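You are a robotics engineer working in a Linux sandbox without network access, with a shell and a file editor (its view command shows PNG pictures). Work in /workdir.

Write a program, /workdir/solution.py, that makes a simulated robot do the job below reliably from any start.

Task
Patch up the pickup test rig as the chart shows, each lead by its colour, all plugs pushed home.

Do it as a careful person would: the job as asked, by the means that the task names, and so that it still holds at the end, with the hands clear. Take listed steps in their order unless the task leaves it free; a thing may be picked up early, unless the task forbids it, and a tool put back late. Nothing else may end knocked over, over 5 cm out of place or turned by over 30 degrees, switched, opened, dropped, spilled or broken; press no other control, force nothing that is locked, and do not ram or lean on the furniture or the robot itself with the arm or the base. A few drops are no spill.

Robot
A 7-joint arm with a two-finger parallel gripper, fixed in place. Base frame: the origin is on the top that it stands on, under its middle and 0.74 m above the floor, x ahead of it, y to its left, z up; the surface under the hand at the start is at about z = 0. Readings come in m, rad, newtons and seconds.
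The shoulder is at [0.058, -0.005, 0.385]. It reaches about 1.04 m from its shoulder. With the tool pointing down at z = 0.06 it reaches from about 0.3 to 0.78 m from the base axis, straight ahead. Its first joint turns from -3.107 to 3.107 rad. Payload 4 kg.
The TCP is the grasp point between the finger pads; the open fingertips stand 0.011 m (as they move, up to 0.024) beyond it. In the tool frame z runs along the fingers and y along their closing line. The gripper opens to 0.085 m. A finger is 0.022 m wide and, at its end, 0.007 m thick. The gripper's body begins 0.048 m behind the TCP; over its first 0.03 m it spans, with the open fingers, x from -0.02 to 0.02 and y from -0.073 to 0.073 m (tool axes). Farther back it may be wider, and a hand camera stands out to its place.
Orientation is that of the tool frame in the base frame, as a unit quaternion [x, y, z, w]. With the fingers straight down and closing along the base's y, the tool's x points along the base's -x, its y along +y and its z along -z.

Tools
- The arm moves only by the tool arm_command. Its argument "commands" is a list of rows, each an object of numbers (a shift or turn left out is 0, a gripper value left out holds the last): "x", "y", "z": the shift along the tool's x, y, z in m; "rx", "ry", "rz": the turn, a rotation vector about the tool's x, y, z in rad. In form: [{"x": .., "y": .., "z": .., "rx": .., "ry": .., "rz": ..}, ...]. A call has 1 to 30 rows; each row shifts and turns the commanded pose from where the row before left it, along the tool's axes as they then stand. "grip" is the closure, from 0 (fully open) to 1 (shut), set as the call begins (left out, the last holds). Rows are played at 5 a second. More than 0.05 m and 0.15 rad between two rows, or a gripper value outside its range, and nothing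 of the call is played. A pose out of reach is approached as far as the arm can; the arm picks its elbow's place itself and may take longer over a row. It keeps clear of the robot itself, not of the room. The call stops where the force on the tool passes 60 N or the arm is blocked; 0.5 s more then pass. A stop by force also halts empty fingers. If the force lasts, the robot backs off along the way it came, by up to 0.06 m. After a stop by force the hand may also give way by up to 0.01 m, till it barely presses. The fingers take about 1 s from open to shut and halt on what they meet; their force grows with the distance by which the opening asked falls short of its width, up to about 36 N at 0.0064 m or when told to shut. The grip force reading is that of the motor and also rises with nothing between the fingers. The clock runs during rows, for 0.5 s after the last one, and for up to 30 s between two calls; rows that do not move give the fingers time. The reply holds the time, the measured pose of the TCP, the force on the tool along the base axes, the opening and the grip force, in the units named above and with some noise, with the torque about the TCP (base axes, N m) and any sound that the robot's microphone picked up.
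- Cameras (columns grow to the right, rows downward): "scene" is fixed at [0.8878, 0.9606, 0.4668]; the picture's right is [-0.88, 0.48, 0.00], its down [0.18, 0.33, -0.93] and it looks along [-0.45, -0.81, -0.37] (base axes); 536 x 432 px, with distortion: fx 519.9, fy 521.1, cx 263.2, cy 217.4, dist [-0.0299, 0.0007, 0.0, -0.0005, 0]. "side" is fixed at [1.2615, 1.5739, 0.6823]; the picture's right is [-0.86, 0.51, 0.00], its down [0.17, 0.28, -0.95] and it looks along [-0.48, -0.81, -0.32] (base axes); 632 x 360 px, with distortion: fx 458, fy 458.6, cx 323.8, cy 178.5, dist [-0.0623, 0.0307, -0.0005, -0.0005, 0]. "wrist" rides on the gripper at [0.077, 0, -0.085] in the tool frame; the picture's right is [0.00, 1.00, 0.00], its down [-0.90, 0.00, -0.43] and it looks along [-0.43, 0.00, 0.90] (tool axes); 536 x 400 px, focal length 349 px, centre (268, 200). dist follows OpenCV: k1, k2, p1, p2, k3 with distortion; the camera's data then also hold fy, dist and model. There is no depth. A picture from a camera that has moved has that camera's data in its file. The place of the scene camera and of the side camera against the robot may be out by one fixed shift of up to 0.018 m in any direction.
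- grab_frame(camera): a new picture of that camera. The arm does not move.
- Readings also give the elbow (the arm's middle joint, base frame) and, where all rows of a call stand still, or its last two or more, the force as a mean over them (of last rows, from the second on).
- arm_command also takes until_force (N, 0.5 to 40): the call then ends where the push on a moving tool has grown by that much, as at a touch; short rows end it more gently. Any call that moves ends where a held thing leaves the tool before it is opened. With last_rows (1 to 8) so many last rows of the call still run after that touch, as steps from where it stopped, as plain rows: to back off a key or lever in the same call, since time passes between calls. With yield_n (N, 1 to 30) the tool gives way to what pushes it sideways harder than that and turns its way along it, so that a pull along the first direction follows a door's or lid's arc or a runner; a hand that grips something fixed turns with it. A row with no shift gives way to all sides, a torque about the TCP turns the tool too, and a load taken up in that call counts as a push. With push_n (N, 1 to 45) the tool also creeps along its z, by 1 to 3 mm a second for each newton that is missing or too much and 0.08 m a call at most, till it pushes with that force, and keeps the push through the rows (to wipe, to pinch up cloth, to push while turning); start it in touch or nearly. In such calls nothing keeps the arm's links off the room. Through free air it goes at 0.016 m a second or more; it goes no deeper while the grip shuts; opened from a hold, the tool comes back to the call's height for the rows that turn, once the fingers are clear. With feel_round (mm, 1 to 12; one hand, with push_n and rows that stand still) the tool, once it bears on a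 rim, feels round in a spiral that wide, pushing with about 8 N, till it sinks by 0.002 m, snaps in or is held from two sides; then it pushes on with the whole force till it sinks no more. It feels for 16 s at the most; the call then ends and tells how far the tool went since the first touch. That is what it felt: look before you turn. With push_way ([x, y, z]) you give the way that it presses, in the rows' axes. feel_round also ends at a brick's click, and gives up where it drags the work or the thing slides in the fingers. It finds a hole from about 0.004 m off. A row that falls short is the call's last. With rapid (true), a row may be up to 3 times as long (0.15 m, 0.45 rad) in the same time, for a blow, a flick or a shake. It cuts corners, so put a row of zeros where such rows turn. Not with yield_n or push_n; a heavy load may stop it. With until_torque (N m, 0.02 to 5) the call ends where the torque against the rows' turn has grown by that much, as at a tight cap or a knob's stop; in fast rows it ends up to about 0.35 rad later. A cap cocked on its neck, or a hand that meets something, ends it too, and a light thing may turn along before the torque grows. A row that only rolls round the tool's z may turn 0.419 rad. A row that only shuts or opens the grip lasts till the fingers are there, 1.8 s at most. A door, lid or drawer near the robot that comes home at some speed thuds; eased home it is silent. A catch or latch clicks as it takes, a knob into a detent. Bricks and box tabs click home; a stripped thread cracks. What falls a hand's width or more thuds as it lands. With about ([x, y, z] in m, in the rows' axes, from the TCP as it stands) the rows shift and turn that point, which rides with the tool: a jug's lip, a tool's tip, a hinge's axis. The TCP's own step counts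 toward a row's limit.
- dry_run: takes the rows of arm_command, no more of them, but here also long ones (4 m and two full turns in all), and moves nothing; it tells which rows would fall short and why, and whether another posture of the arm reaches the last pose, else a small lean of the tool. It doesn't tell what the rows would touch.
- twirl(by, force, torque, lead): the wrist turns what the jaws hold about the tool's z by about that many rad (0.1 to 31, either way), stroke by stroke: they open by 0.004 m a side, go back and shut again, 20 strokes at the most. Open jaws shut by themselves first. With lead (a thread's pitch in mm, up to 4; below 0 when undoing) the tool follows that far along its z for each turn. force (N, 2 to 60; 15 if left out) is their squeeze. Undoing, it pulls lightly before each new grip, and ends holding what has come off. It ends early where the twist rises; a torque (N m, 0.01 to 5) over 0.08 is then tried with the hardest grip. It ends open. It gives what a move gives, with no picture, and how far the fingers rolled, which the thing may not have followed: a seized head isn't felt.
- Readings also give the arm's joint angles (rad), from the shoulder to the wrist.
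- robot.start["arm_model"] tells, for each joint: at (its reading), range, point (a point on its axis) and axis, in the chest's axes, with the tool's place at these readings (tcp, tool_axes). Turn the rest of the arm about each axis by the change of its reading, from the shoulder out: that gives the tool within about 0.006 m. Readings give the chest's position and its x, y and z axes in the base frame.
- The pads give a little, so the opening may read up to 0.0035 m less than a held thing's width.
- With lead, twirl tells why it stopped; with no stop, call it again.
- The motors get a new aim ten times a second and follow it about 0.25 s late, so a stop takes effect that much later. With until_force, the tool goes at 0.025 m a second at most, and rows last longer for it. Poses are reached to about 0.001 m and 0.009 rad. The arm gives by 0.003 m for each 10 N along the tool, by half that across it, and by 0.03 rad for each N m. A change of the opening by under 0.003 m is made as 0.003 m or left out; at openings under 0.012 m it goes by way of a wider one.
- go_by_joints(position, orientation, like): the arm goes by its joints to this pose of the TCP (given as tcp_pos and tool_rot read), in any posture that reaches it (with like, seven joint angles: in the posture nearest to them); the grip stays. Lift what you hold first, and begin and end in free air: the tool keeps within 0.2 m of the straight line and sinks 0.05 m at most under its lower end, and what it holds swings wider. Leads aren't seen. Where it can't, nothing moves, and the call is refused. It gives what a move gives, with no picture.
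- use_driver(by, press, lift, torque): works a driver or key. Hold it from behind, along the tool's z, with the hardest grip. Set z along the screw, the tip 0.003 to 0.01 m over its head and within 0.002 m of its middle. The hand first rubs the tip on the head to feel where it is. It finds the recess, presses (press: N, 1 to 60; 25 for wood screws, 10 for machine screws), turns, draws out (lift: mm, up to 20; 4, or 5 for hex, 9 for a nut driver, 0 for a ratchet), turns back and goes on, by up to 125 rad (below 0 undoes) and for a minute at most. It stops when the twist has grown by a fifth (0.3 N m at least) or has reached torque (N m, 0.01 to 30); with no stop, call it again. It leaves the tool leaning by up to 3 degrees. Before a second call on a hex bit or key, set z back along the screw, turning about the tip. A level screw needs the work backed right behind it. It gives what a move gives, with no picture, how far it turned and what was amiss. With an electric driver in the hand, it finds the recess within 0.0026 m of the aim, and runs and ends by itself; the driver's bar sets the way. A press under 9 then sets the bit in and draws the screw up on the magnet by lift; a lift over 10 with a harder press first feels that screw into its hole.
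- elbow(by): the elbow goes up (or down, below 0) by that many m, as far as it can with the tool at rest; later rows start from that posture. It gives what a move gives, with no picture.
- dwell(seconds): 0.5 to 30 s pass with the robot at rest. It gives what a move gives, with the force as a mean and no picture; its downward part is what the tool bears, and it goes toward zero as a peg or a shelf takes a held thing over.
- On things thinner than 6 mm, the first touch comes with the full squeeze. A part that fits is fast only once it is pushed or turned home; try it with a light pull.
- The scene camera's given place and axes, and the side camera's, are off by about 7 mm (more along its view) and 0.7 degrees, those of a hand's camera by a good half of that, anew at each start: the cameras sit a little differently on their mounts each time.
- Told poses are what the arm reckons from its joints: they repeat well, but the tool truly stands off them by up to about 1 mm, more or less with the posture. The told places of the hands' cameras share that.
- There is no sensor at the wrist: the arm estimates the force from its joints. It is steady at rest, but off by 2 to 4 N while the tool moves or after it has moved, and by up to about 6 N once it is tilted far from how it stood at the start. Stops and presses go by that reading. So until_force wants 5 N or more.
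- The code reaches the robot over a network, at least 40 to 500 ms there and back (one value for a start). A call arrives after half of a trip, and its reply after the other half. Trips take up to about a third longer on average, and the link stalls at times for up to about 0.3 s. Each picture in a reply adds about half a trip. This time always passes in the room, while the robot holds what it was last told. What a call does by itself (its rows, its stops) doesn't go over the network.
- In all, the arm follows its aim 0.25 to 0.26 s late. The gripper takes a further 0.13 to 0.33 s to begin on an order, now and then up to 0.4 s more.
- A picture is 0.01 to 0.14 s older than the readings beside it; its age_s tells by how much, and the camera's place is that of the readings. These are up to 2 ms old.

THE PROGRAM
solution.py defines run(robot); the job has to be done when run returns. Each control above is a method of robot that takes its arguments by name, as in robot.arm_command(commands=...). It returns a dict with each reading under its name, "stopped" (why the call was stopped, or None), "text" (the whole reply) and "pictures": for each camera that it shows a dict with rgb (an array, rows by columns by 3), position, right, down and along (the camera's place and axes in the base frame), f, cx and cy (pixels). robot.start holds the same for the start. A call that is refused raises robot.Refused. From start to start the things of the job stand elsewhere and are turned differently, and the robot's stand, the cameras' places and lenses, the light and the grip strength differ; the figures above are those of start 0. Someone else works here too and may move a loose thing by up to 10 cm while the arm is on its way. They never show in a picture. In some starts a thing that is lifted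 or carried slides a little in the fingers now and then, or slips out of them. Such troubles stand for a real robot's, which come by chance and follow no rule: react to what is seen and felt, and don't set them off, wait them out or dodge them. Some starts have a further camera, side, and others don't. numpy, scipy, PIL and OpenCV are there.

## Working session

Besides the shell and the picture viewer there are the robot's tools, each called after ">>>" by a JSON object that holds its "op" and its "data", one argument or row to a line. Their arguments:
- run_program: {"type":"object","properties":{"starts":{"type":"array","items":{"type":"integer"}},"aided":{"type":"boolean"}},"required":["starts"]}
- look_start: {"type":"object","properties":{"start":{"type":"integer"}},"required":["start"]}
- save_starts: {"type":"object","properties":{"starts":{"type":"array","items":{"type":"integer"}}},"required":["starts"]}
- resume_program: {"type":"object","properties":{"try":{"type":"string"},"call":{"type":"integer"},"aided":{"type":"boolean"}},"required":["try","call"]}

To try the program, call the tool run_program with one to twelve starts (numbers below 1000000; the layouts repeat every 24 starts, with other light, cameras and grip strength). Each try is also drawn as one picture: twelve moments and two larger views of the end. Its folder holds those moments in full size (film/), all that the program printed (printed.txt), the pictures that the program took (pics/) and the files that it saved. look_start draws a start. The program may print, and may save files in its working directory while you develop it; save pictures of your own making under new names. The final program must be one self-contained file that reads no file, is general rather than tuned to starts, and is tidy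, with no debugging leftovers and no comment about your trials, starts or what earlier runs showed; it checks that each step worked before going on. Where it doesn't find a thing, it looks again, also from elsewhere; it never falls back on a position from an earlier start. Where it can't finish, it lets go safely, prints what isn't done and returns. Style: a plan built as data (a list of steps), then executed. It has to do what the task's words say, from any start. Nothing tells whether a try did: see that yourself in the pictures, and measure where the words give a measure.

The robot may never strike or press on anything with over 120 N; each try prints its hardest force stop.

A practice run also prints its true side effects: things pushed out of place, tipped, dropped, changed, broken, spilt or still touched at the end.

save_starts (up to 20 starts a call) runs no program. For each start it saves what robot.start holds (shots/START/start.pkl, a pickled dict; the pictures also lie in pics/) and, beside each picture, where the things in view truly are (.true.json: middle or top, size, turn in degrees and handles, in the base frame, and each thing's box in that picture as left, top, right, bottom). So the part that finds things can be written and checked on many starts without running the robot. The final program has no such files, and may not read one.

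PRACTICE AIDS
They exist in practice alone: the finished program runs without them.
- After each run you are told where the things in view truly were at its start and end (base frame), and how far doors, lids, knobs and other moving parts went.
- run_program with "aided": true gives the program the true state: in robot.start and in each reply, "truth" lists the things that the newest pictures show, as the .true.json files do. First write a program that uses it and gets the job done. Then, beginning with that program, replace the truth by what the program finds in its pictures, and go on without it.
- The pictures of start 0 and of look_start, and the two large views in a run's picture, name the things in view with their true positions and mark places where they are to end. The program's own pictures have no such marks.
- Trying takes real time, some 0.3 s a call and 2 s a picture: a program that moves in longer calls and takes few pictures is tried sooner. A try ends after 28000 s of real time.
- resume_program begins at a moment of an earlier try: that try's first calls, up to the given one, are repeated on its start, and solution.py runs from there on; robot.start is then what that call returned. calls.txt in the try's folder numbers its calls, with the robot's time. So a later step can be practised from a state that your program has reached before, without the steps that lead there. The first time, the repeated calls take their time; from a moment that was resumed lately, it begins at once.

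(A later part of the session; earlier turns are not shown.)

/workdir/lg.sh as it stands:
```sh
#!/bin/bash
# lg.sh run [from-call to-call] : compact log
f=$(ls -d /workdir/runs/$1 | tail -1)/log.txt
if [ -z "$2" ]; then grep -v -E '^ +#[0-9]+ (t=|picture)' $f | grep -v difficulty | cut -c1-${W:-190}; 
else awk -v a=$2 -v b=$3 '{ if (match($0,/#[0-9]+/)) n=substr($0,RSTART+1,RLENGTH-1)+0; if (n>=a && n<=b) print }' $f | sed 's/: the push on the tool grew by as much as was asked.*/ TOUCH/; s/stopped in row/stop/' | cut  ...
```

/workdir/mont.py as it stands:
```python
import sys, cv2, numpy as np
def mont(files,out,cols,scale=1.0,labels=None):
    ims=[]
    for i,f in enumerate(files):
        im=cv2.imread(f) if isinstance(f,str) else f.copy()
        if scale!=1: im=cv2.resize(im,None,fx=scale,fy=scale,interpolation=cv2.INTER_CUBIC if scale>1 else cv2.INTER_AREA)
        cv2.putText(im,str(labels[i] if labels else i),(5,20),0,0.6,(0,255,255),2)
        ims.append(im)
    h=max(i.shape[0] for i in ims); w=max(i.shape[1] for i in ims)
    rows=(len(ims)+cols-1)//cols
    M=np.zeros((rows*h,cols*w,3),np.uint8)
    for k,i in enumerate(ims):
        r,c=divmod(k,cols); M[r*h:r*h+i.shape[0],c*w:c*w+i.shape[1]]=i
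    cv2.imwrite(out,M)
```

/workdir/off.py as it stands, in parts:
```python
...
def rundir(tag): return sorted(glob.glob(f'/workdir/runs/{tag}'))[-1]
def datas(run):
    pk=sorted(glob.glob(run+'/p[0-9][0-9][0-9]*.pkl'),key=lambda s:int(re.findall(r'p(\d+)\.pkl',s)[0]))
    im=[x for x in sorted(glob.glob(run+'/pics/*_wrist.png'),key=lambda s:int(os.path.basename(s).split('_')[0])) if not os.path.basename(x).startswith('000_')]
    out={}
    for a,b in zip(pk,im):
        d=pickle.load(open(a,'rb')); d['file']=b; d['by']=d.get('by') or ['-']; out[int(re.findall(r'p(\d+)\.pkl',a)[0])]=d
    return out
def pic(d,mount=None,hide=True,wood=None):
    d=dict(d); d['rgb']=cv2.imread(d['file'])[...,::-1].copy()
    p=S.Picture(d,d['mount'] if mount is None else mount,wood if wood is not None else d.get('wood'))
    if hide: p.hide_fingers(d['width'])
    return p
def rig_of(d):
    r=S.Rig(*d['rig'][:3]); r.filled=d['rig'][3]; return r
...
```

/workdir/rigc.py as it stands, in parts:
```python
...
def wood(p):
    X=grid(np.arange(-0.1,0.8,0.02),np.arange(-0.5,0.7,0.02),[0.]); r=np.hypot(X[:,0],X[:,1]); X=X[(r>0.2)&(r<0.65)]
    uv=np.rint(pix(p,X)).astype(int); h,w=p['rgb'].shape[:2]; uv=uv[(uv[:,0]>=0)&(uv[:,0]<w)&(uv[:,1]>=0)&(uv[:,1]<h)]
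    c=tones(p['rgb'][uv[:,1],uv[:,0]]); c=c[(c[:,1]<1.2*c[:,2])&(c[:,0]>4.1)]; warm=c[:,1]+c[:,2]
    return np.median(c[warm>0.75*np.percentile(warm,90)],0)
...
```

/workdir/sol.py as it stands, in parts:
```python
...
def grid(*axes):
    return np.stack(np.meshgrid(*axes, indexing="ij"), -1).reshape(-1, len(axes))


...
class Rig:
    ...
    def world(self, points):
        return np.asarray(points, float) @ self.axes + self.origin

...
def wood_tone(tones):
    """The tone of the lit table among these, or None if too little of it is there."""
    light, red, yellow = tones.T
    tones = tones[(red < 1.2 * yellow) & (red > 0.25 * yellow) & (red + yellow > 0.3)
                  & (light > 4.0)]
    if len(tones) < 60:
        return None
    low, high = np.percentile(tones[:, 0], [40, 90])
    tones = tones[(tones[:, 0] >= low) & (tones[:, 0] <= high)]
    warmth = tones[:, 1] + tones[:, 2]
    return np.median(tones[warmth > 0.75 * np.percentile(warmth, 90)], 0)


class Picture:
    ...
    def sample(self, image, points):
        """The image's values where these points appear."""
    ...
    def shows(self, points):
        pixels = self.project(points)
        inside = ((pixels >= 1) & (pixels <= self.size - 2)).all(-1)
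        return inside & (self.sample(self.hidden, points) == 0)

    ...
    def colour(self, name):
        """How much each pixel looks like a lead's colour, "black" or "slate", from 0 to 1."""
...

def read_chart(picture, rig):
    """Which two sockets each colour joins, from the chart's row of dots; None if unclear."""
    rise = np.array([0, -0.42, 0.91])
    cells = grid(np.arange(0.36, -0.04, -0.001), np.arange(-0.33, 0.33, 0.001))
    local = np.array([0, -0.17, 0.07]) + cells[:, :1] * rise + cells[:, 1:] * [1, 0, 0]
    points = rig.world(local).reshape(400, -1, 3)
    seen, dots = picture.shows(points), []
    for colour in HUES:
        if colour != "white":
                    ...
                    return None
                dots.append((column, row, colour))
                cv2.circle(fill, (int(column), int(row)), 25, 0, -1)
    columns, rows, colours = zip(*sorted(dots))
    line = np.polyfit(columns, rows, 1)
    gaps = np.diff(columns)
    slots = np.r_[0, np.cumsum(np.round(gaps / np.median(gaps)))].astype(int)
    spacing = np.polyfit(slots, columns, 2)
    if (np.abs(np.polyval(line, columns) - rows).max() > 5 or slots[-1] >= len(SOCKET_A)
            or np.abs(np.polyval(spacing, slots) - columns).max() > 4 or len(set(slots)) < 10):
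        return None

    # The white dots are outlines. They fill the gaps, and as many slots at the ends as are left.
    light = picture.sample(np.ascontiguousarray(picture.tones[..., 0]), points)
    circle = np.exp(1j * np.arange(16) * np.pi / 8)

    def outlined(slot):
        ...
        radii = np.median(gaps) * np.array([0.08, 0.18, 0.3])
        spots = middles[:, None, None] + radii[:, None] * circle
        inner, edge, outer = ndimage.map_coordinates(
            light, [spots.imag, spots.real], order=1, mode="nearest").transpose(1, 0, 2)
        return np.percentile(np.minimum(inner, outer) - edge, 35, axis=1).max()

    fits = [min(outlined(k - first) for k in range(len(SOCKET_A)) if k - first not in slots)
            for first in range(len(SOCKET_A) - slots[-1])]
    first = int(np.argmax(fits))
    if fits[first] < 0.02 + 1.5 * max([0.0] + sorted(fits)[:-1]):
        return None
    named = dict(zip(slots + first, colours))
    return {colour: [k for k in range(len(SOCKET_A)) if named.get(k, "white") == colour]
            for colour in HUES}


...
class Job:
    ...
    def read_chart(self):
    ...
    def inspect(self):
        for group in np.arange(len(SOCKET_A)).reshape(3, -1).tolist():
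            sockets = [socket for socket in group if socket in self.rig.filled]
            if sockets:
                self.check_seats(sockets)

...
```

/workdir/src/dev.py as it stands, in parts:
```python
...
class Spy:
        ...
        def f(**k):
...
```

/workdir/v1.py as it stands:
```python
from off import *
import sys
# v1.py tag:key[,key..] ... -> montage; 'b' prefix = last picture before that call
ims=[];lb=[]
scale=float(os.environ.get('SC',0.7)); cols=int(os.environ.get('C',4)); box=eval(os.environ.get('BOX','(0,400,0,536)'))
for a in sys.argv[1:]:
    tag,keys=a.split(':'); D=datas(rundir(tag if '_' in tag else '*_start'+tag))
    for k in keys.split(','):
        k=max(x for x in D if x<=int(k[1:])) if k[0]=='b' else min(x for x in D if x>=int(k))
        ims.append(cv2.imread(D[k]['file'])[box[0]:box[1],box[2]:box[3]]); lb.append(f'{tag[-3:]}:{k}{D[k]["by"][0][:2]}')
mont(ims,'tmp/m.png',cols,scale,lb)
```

```bash
cd /workdir && SC=0.7 C=3 python3 v1.py 37:24 38:b26 41:b21 43:b21,b23 44:b21; python3 - <<'E'
from off import *
for run in sorted(glob.glob('runs/01[46]_*')):
    D=datas(run); ks=[k for k in D if D[k]['by'][0]=='read_chart'][:3]
    for k in ks:
        d=D[k]; p=pic(d); prev=pic(D[max(x for x in D if x<ks[0])]).wood
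        a=S.read_chart(p,rig_of(d)); own=p.wood.copy()
        p.tones=(p.tones+p.wood-prev).astype(np.float32); p.maps={}
        print(run[-2:],k,own.round(2),prev.round(2),a is not None,S.read_chart(p,rig_of(d)) is not None)
E
```

```text
25 13 [4.78 0.2  0.36] [4.31 0.29 0.51] True True
26 11 [5.04 0.28 0.46] [5.12 0.27 0.42] True True
27 12 [4.63 0.22 0.42] [4.2  0.28 0.53] True True
28 12 [4.75 0.17 0.38] [4.84 0.16 0.33] False False
28 14 [4.8  0.17 0.37] [4.84 0.16 0.33] False False
28 16 [4.85 0.17 0.37] [4.84 0.16 0.33] False False
29 11 [4.89 0.22 0.4 ] [5.06 0.21 0.36] False False
29 13 [4.89 0.22 0.41] [5.06 0.21 0.36] False False
29 15 [4.94 0.21 0.39] [5.06 0.21 0.36] False False
30 11 [5.01 0.23 0.4 ] [5.   0.24 0.38] False False
30 13 [5.04 0.24 0.41] [5.   0.24 0.38] True True
31 16 [5.04 0.22 0.45] [5.04 0.23 0.42] True True
32 11 [5.18 0.21 0.36] [4.35 0.29 0.5 ] True False
33 39 [5.02 0.19 0.36] [5.17 0.19 0.31] True True
34 35 [4.95 0.27 0.48] [5.   0.27 0.44] True True
36 12 [4.9  0.22 0.45] [4.9  0.23 0.44] True True
37 24 [4.72 0.23 0.4 ] [4.84 0.22 0.38] False False
37 27 [4.81 0.23 0.4 ] [4.84 0.22 0.38] False False
37 30 [4.73 0.23 0.4 ] [4.84 0.22 0.38] False False
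38 24 [4.92 0.23 0.42] [5.02 0.23 0.39] False False
38 27 [4.87 0.23 0.41] [5.02 0.23 0.39] False False
38 30 [4.9  0.23 0.42] [5.02 0.23 0.39] False False
39 20 [5.05 0.25 0.44] [5.12 0.24 0.4 ] True True
40 20 [4.58 0.24 0.37] [4.82 0.23 0.35] True True
41 20 [4.97 0.24 0.41] [5.2  0.24 0.37] False False
41 22 [4.98 0.24 0.41] [5.2  0.24 0.37] True True
43 20 [4.91 0.25 0.41] [5.13 0.24 0.38] False False
43 22 [4.85 0.25 0.39] [5.13 0.24 0.38] False False
43 24 [4.97 0.25 0.4 ] [5.13 0.24 0.38] True True
44 20 [4.95 0.23 0.44] [5.05 0.24 0.42] False False
44 22 [4.84 0.25 0.46] [5.05 0.24 0.42] True True
45 20 [4.97 0.22 0.4 ] [4.95 0.22 0.38] True True
```

View /workdir/tmp/m.png

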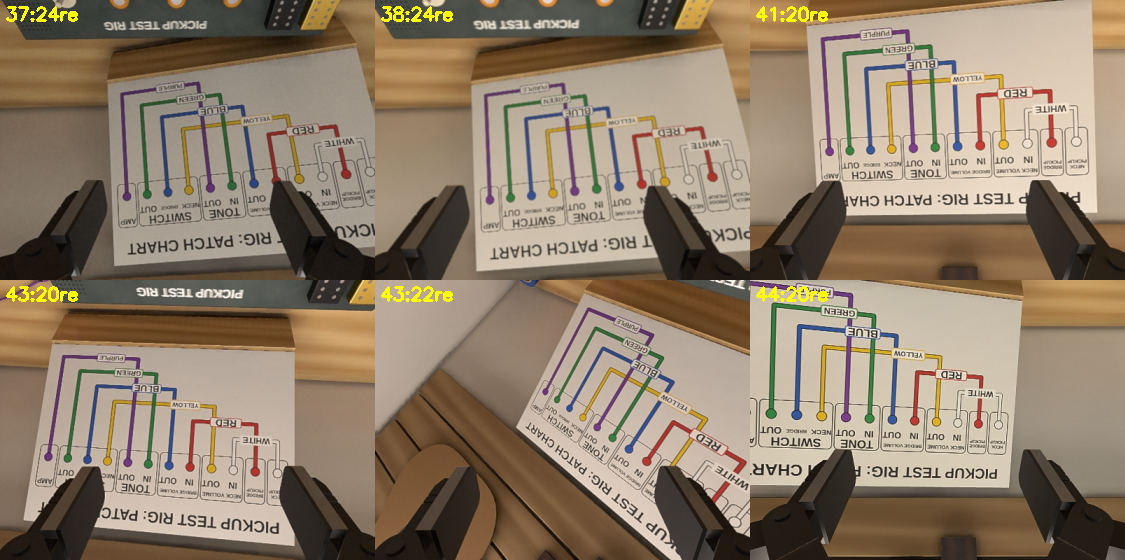

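```bash
cd /workdir && f() { sed 's/ q=\[[^]]*\]//; s/: the force on the tool changed.*robot[^ ]*/ TOUCH/; s/: the force on the tool changed by as much as was asked/ TOUCH/; s/; the commanded pose now lies on the r//; s/stopped in row/stop/'; }; sed -n '785,806p' runs/016_start43/log.txt | f | cut -c1-130; echo; W=300 ./lg.sh 016_start41 136 165 | f | grep -v -E 'picture|let_go|n=1 ' | cut -c1-170; SC=2 C=6 BOX='(150,345,213,323)' python3 v1.py 43:53,60,72,80,100,b540
```

```text
  = seat_in (_, 3) 0.0033
    #513 t=1210 n=0 adz=[-0.1439, 0.0106, 0.1302] F=[-0.7, -1.2, 0.9] w=0.0196  
    #514 picture ['check_seats', 'inspect']
  = seat_in (_, 0) -0.0009
  = seat_in (_, 1) -0.0001
  = seat_in (_, 2) -0.0007
  = seat_in (_, 3) 0.0030
  > take_at_socket (3, 0.0030)
    #515 t=1211 n=1 adz=[-0.1437, 0.0104, 0.1297] F=[-0.3, -0.5, 0.1] w=0.0224  
    #516 t=1212 n=0 adz=[-0.09, 0.022, 0.1176] F=[-1.8, 0.9, 0.4] w=0.0224  
    #517 t=1214 n=5 adz=[-0.0905, 0.0224, 0.0773] F=[-1.6, -1.5, 0.5] w=0.0224  
    #518 t=1216 n=7 adz=[-0.0901, 0.0223, 0.0571] F=[-1.1, 0.5, 0.4] w=0.0224  
    #519 t=1218 n=1 adz=[-0.0902, 0.0224, 0.0571] F=[-1.4, 0.7, 0.0] w=0.0108  
  = take_at_socket  G(yellow at [0.0345, 0.3724, 0.0085] yaw 0.00 tilt 0.00 lean [ 0. -0.] op 0.020 hold 0.89 cost 0.17 tip [-0.03
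  > push_home (3, G(yellow at [0.0345, 0.3724, 0.0085] yaw 0.00 tilt 0.00 lean [ 0. -0.] op 0.020 hold 0.89 cost 0.17 tip [-0.033 
    #520 t=1222 n=19 adz=[-0.09, 0.0185, 0.0573] F=[-1.8, 0.5, -0.9] w=0.0108 stop 15 TOUCH snap
   > let_go ()
    #521 t=1222 n=1 adz=[-0.09, 0.0185, 0.0573] F=[-1.2, 0.2, -1.1] w=0.0108  
    #522 t=1224 n=1 adz=[-0.09, 0.0185, 0.0573] F=[-1.7, 0.5, -0.9] w=0.0192  
    #523 t=1226 n=6 adz=[-0.0907, 0.0173, 0.1181] F=[-1.6, -0.3, -0.2] w=0.0192  
    #524 picture ['push_home', 'check_seats']
   = seat_in (_, 3) 0.0000

 = close_in  G(blue at [0.241, 0.0809, 0.0055] yaw 1.58 tilt -0.17 lean [-0.12  0.12] op 0.026 hold 0.60 cost 1.25 tip [-0.0365  0.      0.014 ])
 > take (G(blue at [0.241, 0.0809, 0.0055] yaw 1.58 tilt -0.17 lean [-0.12  0.12] op 0.026 hold 0.60 cost 1.25 tip [-0.0365  0.      0.014 ]))
    #137 t=317 n=5 adz=[0.2447, 0.0808, 0.0387] F=[-0.1, -0.1, 1.5] w=0.0255  
    #138 t=320 n=13 adz=[0.2469, 0.0809, 0.0255] F=[1.4, 0.0, 2.7] w=0.0255 stop 13 TOUCH 
  = touch_down ([0.2845, -0.0191, 0.0255, -5.4898, -0.1212, 0.1192]) 0.0000
    #140 t=324 n=6 adz=[0.2369, 0.0806, 0.0844] F=[0.3, 0.5, 0.6] w=0.0109  
  = correct d=[ 0.6 -0.5  1.1] tip=[-35.7  -0.5  15.3] tilt -0.168 -> -0.145
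 > hang ()
    #142 t=328 n=0 adz=[0.2398, 0.1, 0.4005] F=[0.3, 0.6, 1.1] w=0.0109  
 > lay_towards_socket ()
    #143 t=340 n=0 adz=[0.0144, 0.3384, 0.4] F=[0.2, 0.2, 1.8] w=0.0109  
    #144 t=342 n=0 adz=[0.0146, 0.3385, 0.3348] F=[0.1, 0.4, 0.2] w=0.0109  
    #145 t=343 n=0 adz=[0.0047, 0.2453, 0.322] F=[0.7, 1.0, 1.0] w=0.0109  
    #146 t=345 n=0 adz=[-0.0051, 0.1606, 0.2769] F=[-0.4, -0.1, 1.0] w=0.0109  
    #147 t=346 n=0 adz=[-0.0132, 0.0928, 0.2053] F=[1.1, -1.3, 0.4] w=0.0109  
    #148 t=348 n=0 adz=[-0.0183, 0.0509, 0.1115] F=[1.6, -0.3, 2.0] w=0.0109  
  = lay (_) 0
 = lay_towards_socket  (5, [0.5059, 0.1352, 0.0623, -0.7838, 0.1022, 0.1026])
 > insert (5, [0.5059, 0.1352, 0.0623, -0.7838, 0.1022, 0.1026])
    #149 t=350 n=6 adz=[-0.0185, 0.0476, 0.0616] F=[0.6, -0.6, 1.6] w=0.0109  
  = correct d=[ 0.1 -0.  -0.5] tip=[-35.6  -0.5  14.7] tilt -0.145 -> -0.159
    #151 t=351 n=2 adz=[-0.018, 0.0412, 0.0622] F=[0.2, 0.2, -1.1] w=0.0109  
    #152 t=355 n=21 adz=[-0.0179, 0.0242, 0.062] F=[-0.4, 0.7, 1.0] w=0.0109 stop 17 TOUCH 
  = pin_at (5) [0.0006, -0.0085, -0.0003]
 > push_home (5)
    #153 t=360 n=19 adz=[-0.0179, 0.0193, 0.0599] F=[-1.3, 0.4, 0.0] w=0.0109 stop 18 TOUCH 
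    #156 t=363 n=6 adz=[-0.0184, 0.0078, 0.1192] F=[1.3, 1.0, 0.4] w=0.0196  
  = seat_in (_, 5) 0.0045
 > check_seats ((5))
    #158 t=365 n=0 adz=[-0.0179, 0.02, 0.16] F=[0.0, 0.4, 1.4] w=0.0196  
  = seat_in (_, 5) 0.0046
    #160 t=366 n=0 adz=[-0.0183, 0.0098, 0.1297] F=[0.0, 0.3, 2.3] w=0.0196  
  = seat_in (_, 5) 0.0044
  > take_at_socket (5, 0.0044)
    #163 t=370 n=0 adz=[-0.0176, 0.0364, 0.1184] F=[0.4, 0.3, 0.2] w=0.0227  
    #164 t=371 n=5 adz=[-0.0181, 0.0296, 0.0786] F=[0.6, 0.7, 0.9] w=0.0227  
    #165 t=374 n=7 adz=[-0.0176, 0.0261, 0.0583] F=[-0.2, 0.2, 1.2] w=0.0227  
```

View /workdir/tmp/m.png

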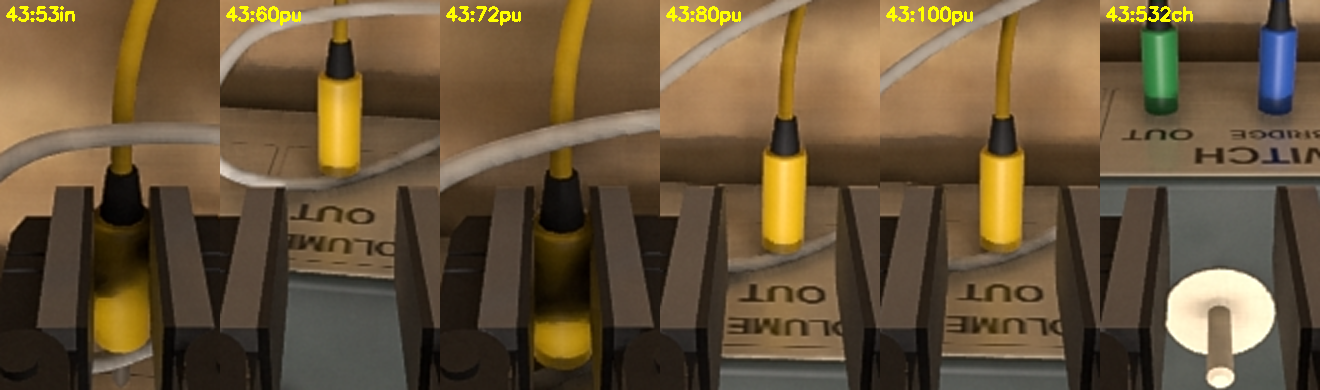

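```bash
cd /workdir && cat > t22.py <<'E'
from off import *
ims=[];lb=[]
rise = np.array([0, -0.42, 0.91])
cells = S.grid(np.arange(0.36, -0.04, -0.001), np.arange(-0.4, 0.4, 0.001))
local = np.array([0, -0.17, 0.07]) + cells[:, :1] * rise + cells[:, 1:] * [1, 0, 0]
for run in sorted(glob.glob('runs/01[346]_*')):
    if run[-2:] in('29','35'): continue
    D=datas(run); ks=[k for k in D if D[k]['by'][0]=='read_chart'][:1]
    for k in ks:
        d=D[k]; p=pic(d); rig=rig_of(d); pts=rig.world(local).reshape(400,-1,3)
        im=p.sample(p.rgb,pts)[...,::-1]*(0.4+0.6*p.shows(pts)[...,None]); im=im.astype(np.uint8).copy()
        cv2.line(im,(400,0),(400,20),(0,0,255),2)
        for y in(100,200,300): cv2.line(im,(0,y),(20,y),(0,0,255),2)
        ims.append(im); lb.append('%s %s'%(run[-2:],S.read_chart(p,rig) is not None))
mont(ims,'tmp/m.png',4,0.42,lb)
E
python3 t22.py
```

```text
(no output)
```

View /workdir/tmp/m.png

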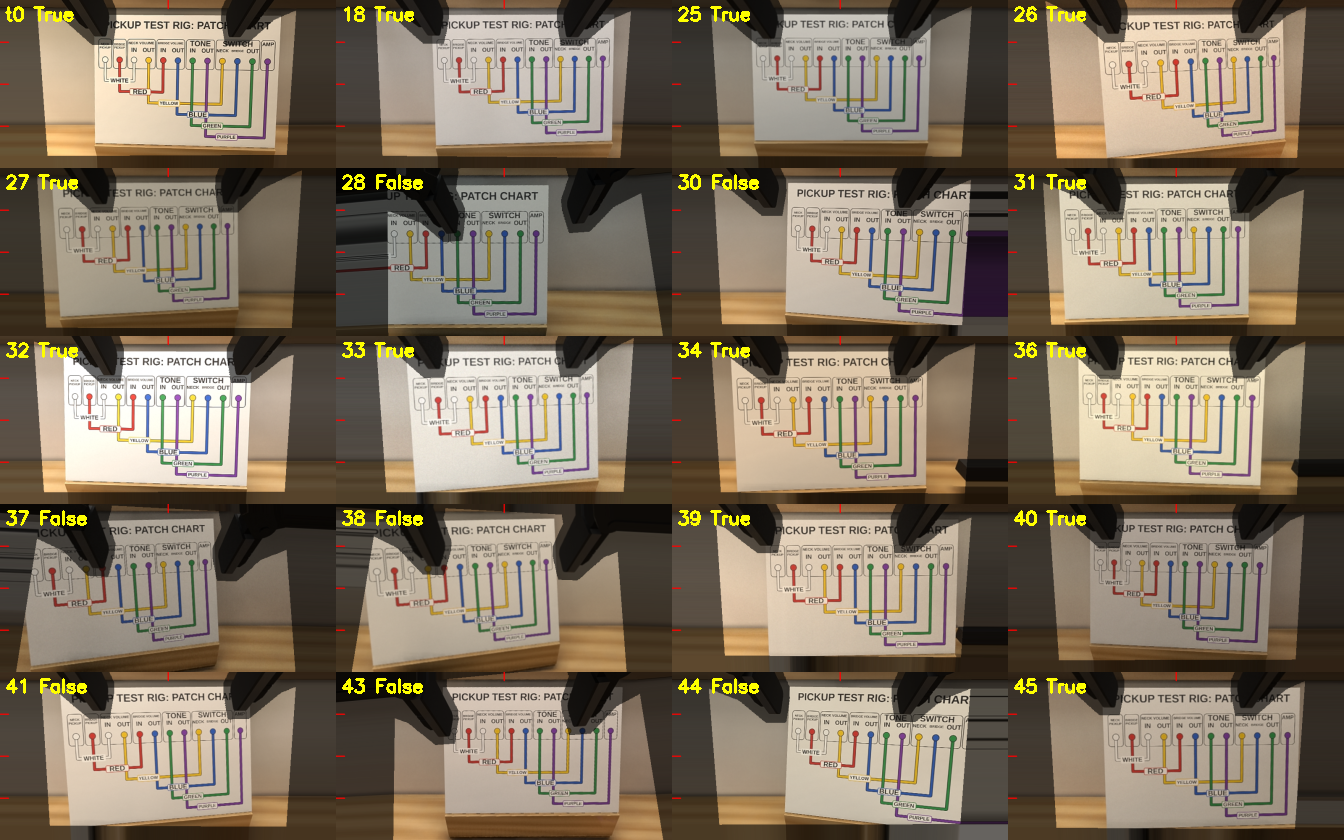

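```bash
cd /workdir && cat > t23.py <<'E'
from off import *
import inspect,sys
src=inspect.getsource(S.read_chart).replace('def read_chart','def rc')
src=src.replace('''                    return None
''','''                    print("  fill",colour,fill[row,column]); return None
''').replace('''    if (np.abs(np.polyval(line''','''    print("  line",np.abs(np.polyval(line, columns) - rows).max().round(1),"sp",np.abs(np.polyval(spacing, slots) - columns).max().round(1),slots,"rows",min(rows),max(rows),end="")
    if (np.abs(np.polyval(line''').replace('''    first = int(np.argmax(fits))''','''    first = int(np.argmax(fits)); print("  fits",np.round(fits,3),end="")''')
exec(src,S.__dict__)
for run in sorted(glob.glob('runs/'+sys.argv[1])):
    if run[-2:] in('29','35'): continue
    D=datas(run); ks=[k for k in D if D[k]['by'][0]=='read_chart'][:int(sys.argv[2])]
    for k in ks:
        print(run[-3:],k,end=''); r=S.rc(pic(D[k]),rig_of(D[k])); print(' ',r is not None and r=={'white':[0,2],'red':[1,4],'yellow':[3,8],'blue':[5,9],'green':[6,10],'purple':[7,11]})
E
python3 t23.py '01[346]_*' 1
```

```text
rt0 11  line 0.7 sp 0.6 [ 0  2  3  4  5  6  7  8  9 10] rows 143 148  fits [-0.001  0.522]  True
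t18 14  line 0.5 sp 0.6 [ 0  2  3  4  5  6  7  8  9 10] rows 140 144  fits [-0.006  0.098]  True
t25 13  line 0.8 sp 0.5 [ 0  2  3  4  5  6  7  8  9 10] rows 139 140  fits [-0.004  0.159]  True
t26 11  line 0.5 sp 0.7 [ 0  2  3  4  5  6  7  8  9 10] rows 139 153  fits [0.001 0.026]  True
t27 12  line 0.4 sp 0.4 [ 0  2  3  4  5  6  7  8  9 10] rows 139 146  fits [-0.004  0.08 ]  True
t28 12  line 46.3 sp 0.5 [0 1 1 2 3 4 5 6 7 8] rows 157 229  False
t30 11  line 68.5 sp 4.0 [0 2 3 4 5 6 6 7 8 9] rows 145 229  False
t31 16  line 0.3 sp 0.4 [ 0  2  3  4  5  6  7  8  9 10] rows 146 151  fits [-0.002  0.208]  True
t32 11  line 0.6 sp 0.7 [ 0  2  3  4  5  6  7  8  9 10] rows 145 149  fits [-0.002  0.382]  True
t33 39  line 0.5 sp 0.3 [ 0  2  3  4  5  6  7  8  9 10] rows 142 153  fits [-0.002  0.04 ]  True
t34 35  line 0.5 sp 0.3 [ 0  2  3  4  5  6  7  8  9 10] rows 148 154  fits [-0.003  0.149]  True
t36 12  line 0.4 sp 0.5 [ 0  2  3  4  5  6  7  8  9 10] rows 144 148  fits [0.001 0.211]  True
t37 24  fill yellow 0.4141924
  False
t38 24  fill yellow 0.3657722
  False
t39 20  line 0.4 sp 0.4 [ 0  2  3  4  5  6  7  8  9 10] rows 149 152  fits [-0.     0.134]  True
t40 20  line 0.6 sp 0.5 [ 0  2  3  4  5  6  7  8  9 10] rows 140 147  fits [0.003 0.276]  True
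t41 20  line 0.5 sp 0.4 [ 0  2  3  4  5  6  7  8  9 10] rows 140 153  fits [-0.003  0.017]  False
t43 20  line 72.6 sp 1.2 [ 0  2  3  4  4  5  6  7  9 10] rows 141 229  False
t44 20  line 57.1 sp 4.4 [0 2 3 4 5 6 6 7 8 9] rows 143 217  False
t45 20  line 0.5 sp 0.5 [ 0  2  3  4  5  6  7  8  9 10] rows 151 155  fits [0.    0.144]  True
```

```bash
cd /workdir && cat > t24.py <<'E'
from off import *
ims=[];lb=[]
rise = np.array([0, -0.42, 0.91])
cells = S.grid(np.arange(0.36, -0.04, -0.001), np.arange(-0.4, 0.4, 0.001))
local = np.array([0, -0.17, 0.07]) + cells[:, :1] * rise + cells[:, 1:] * [1, 0, 0]
for tag in ('016_start41','014_start26','014_start33','014_start27','013_start0','014_start32'):
    D=datas(rundir(tag)); k=[k for k in D if D[k]['by'][0]=='read_chart'][0]
    d=D[k]; p=pic(d); rig=rig_of(d); pts=rig.world(local).reshape(400,-1,3)
    im=p.sample(p.rgb,pts)[...,::-1]; f=cv2.GaussianBlur(p.sample(p.colour('red'),pts),(0,0),4.5); f[:,:]=np.where(np.arange(800)[None]<np.flatnonzero(f[:180].max(0)>0.5)[0]+20,f,0)
    r,c=np.unravel_index(f[:180].argmax(),f[:180].shape)
    ims.append(im[r-30:r+30,c-80:c+60].copy()); lb.append(tag[-2:])
mont(ims,'tmp/m.png',3,3,lb)
E
python3 t24.py
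```

```text
(no output)
```

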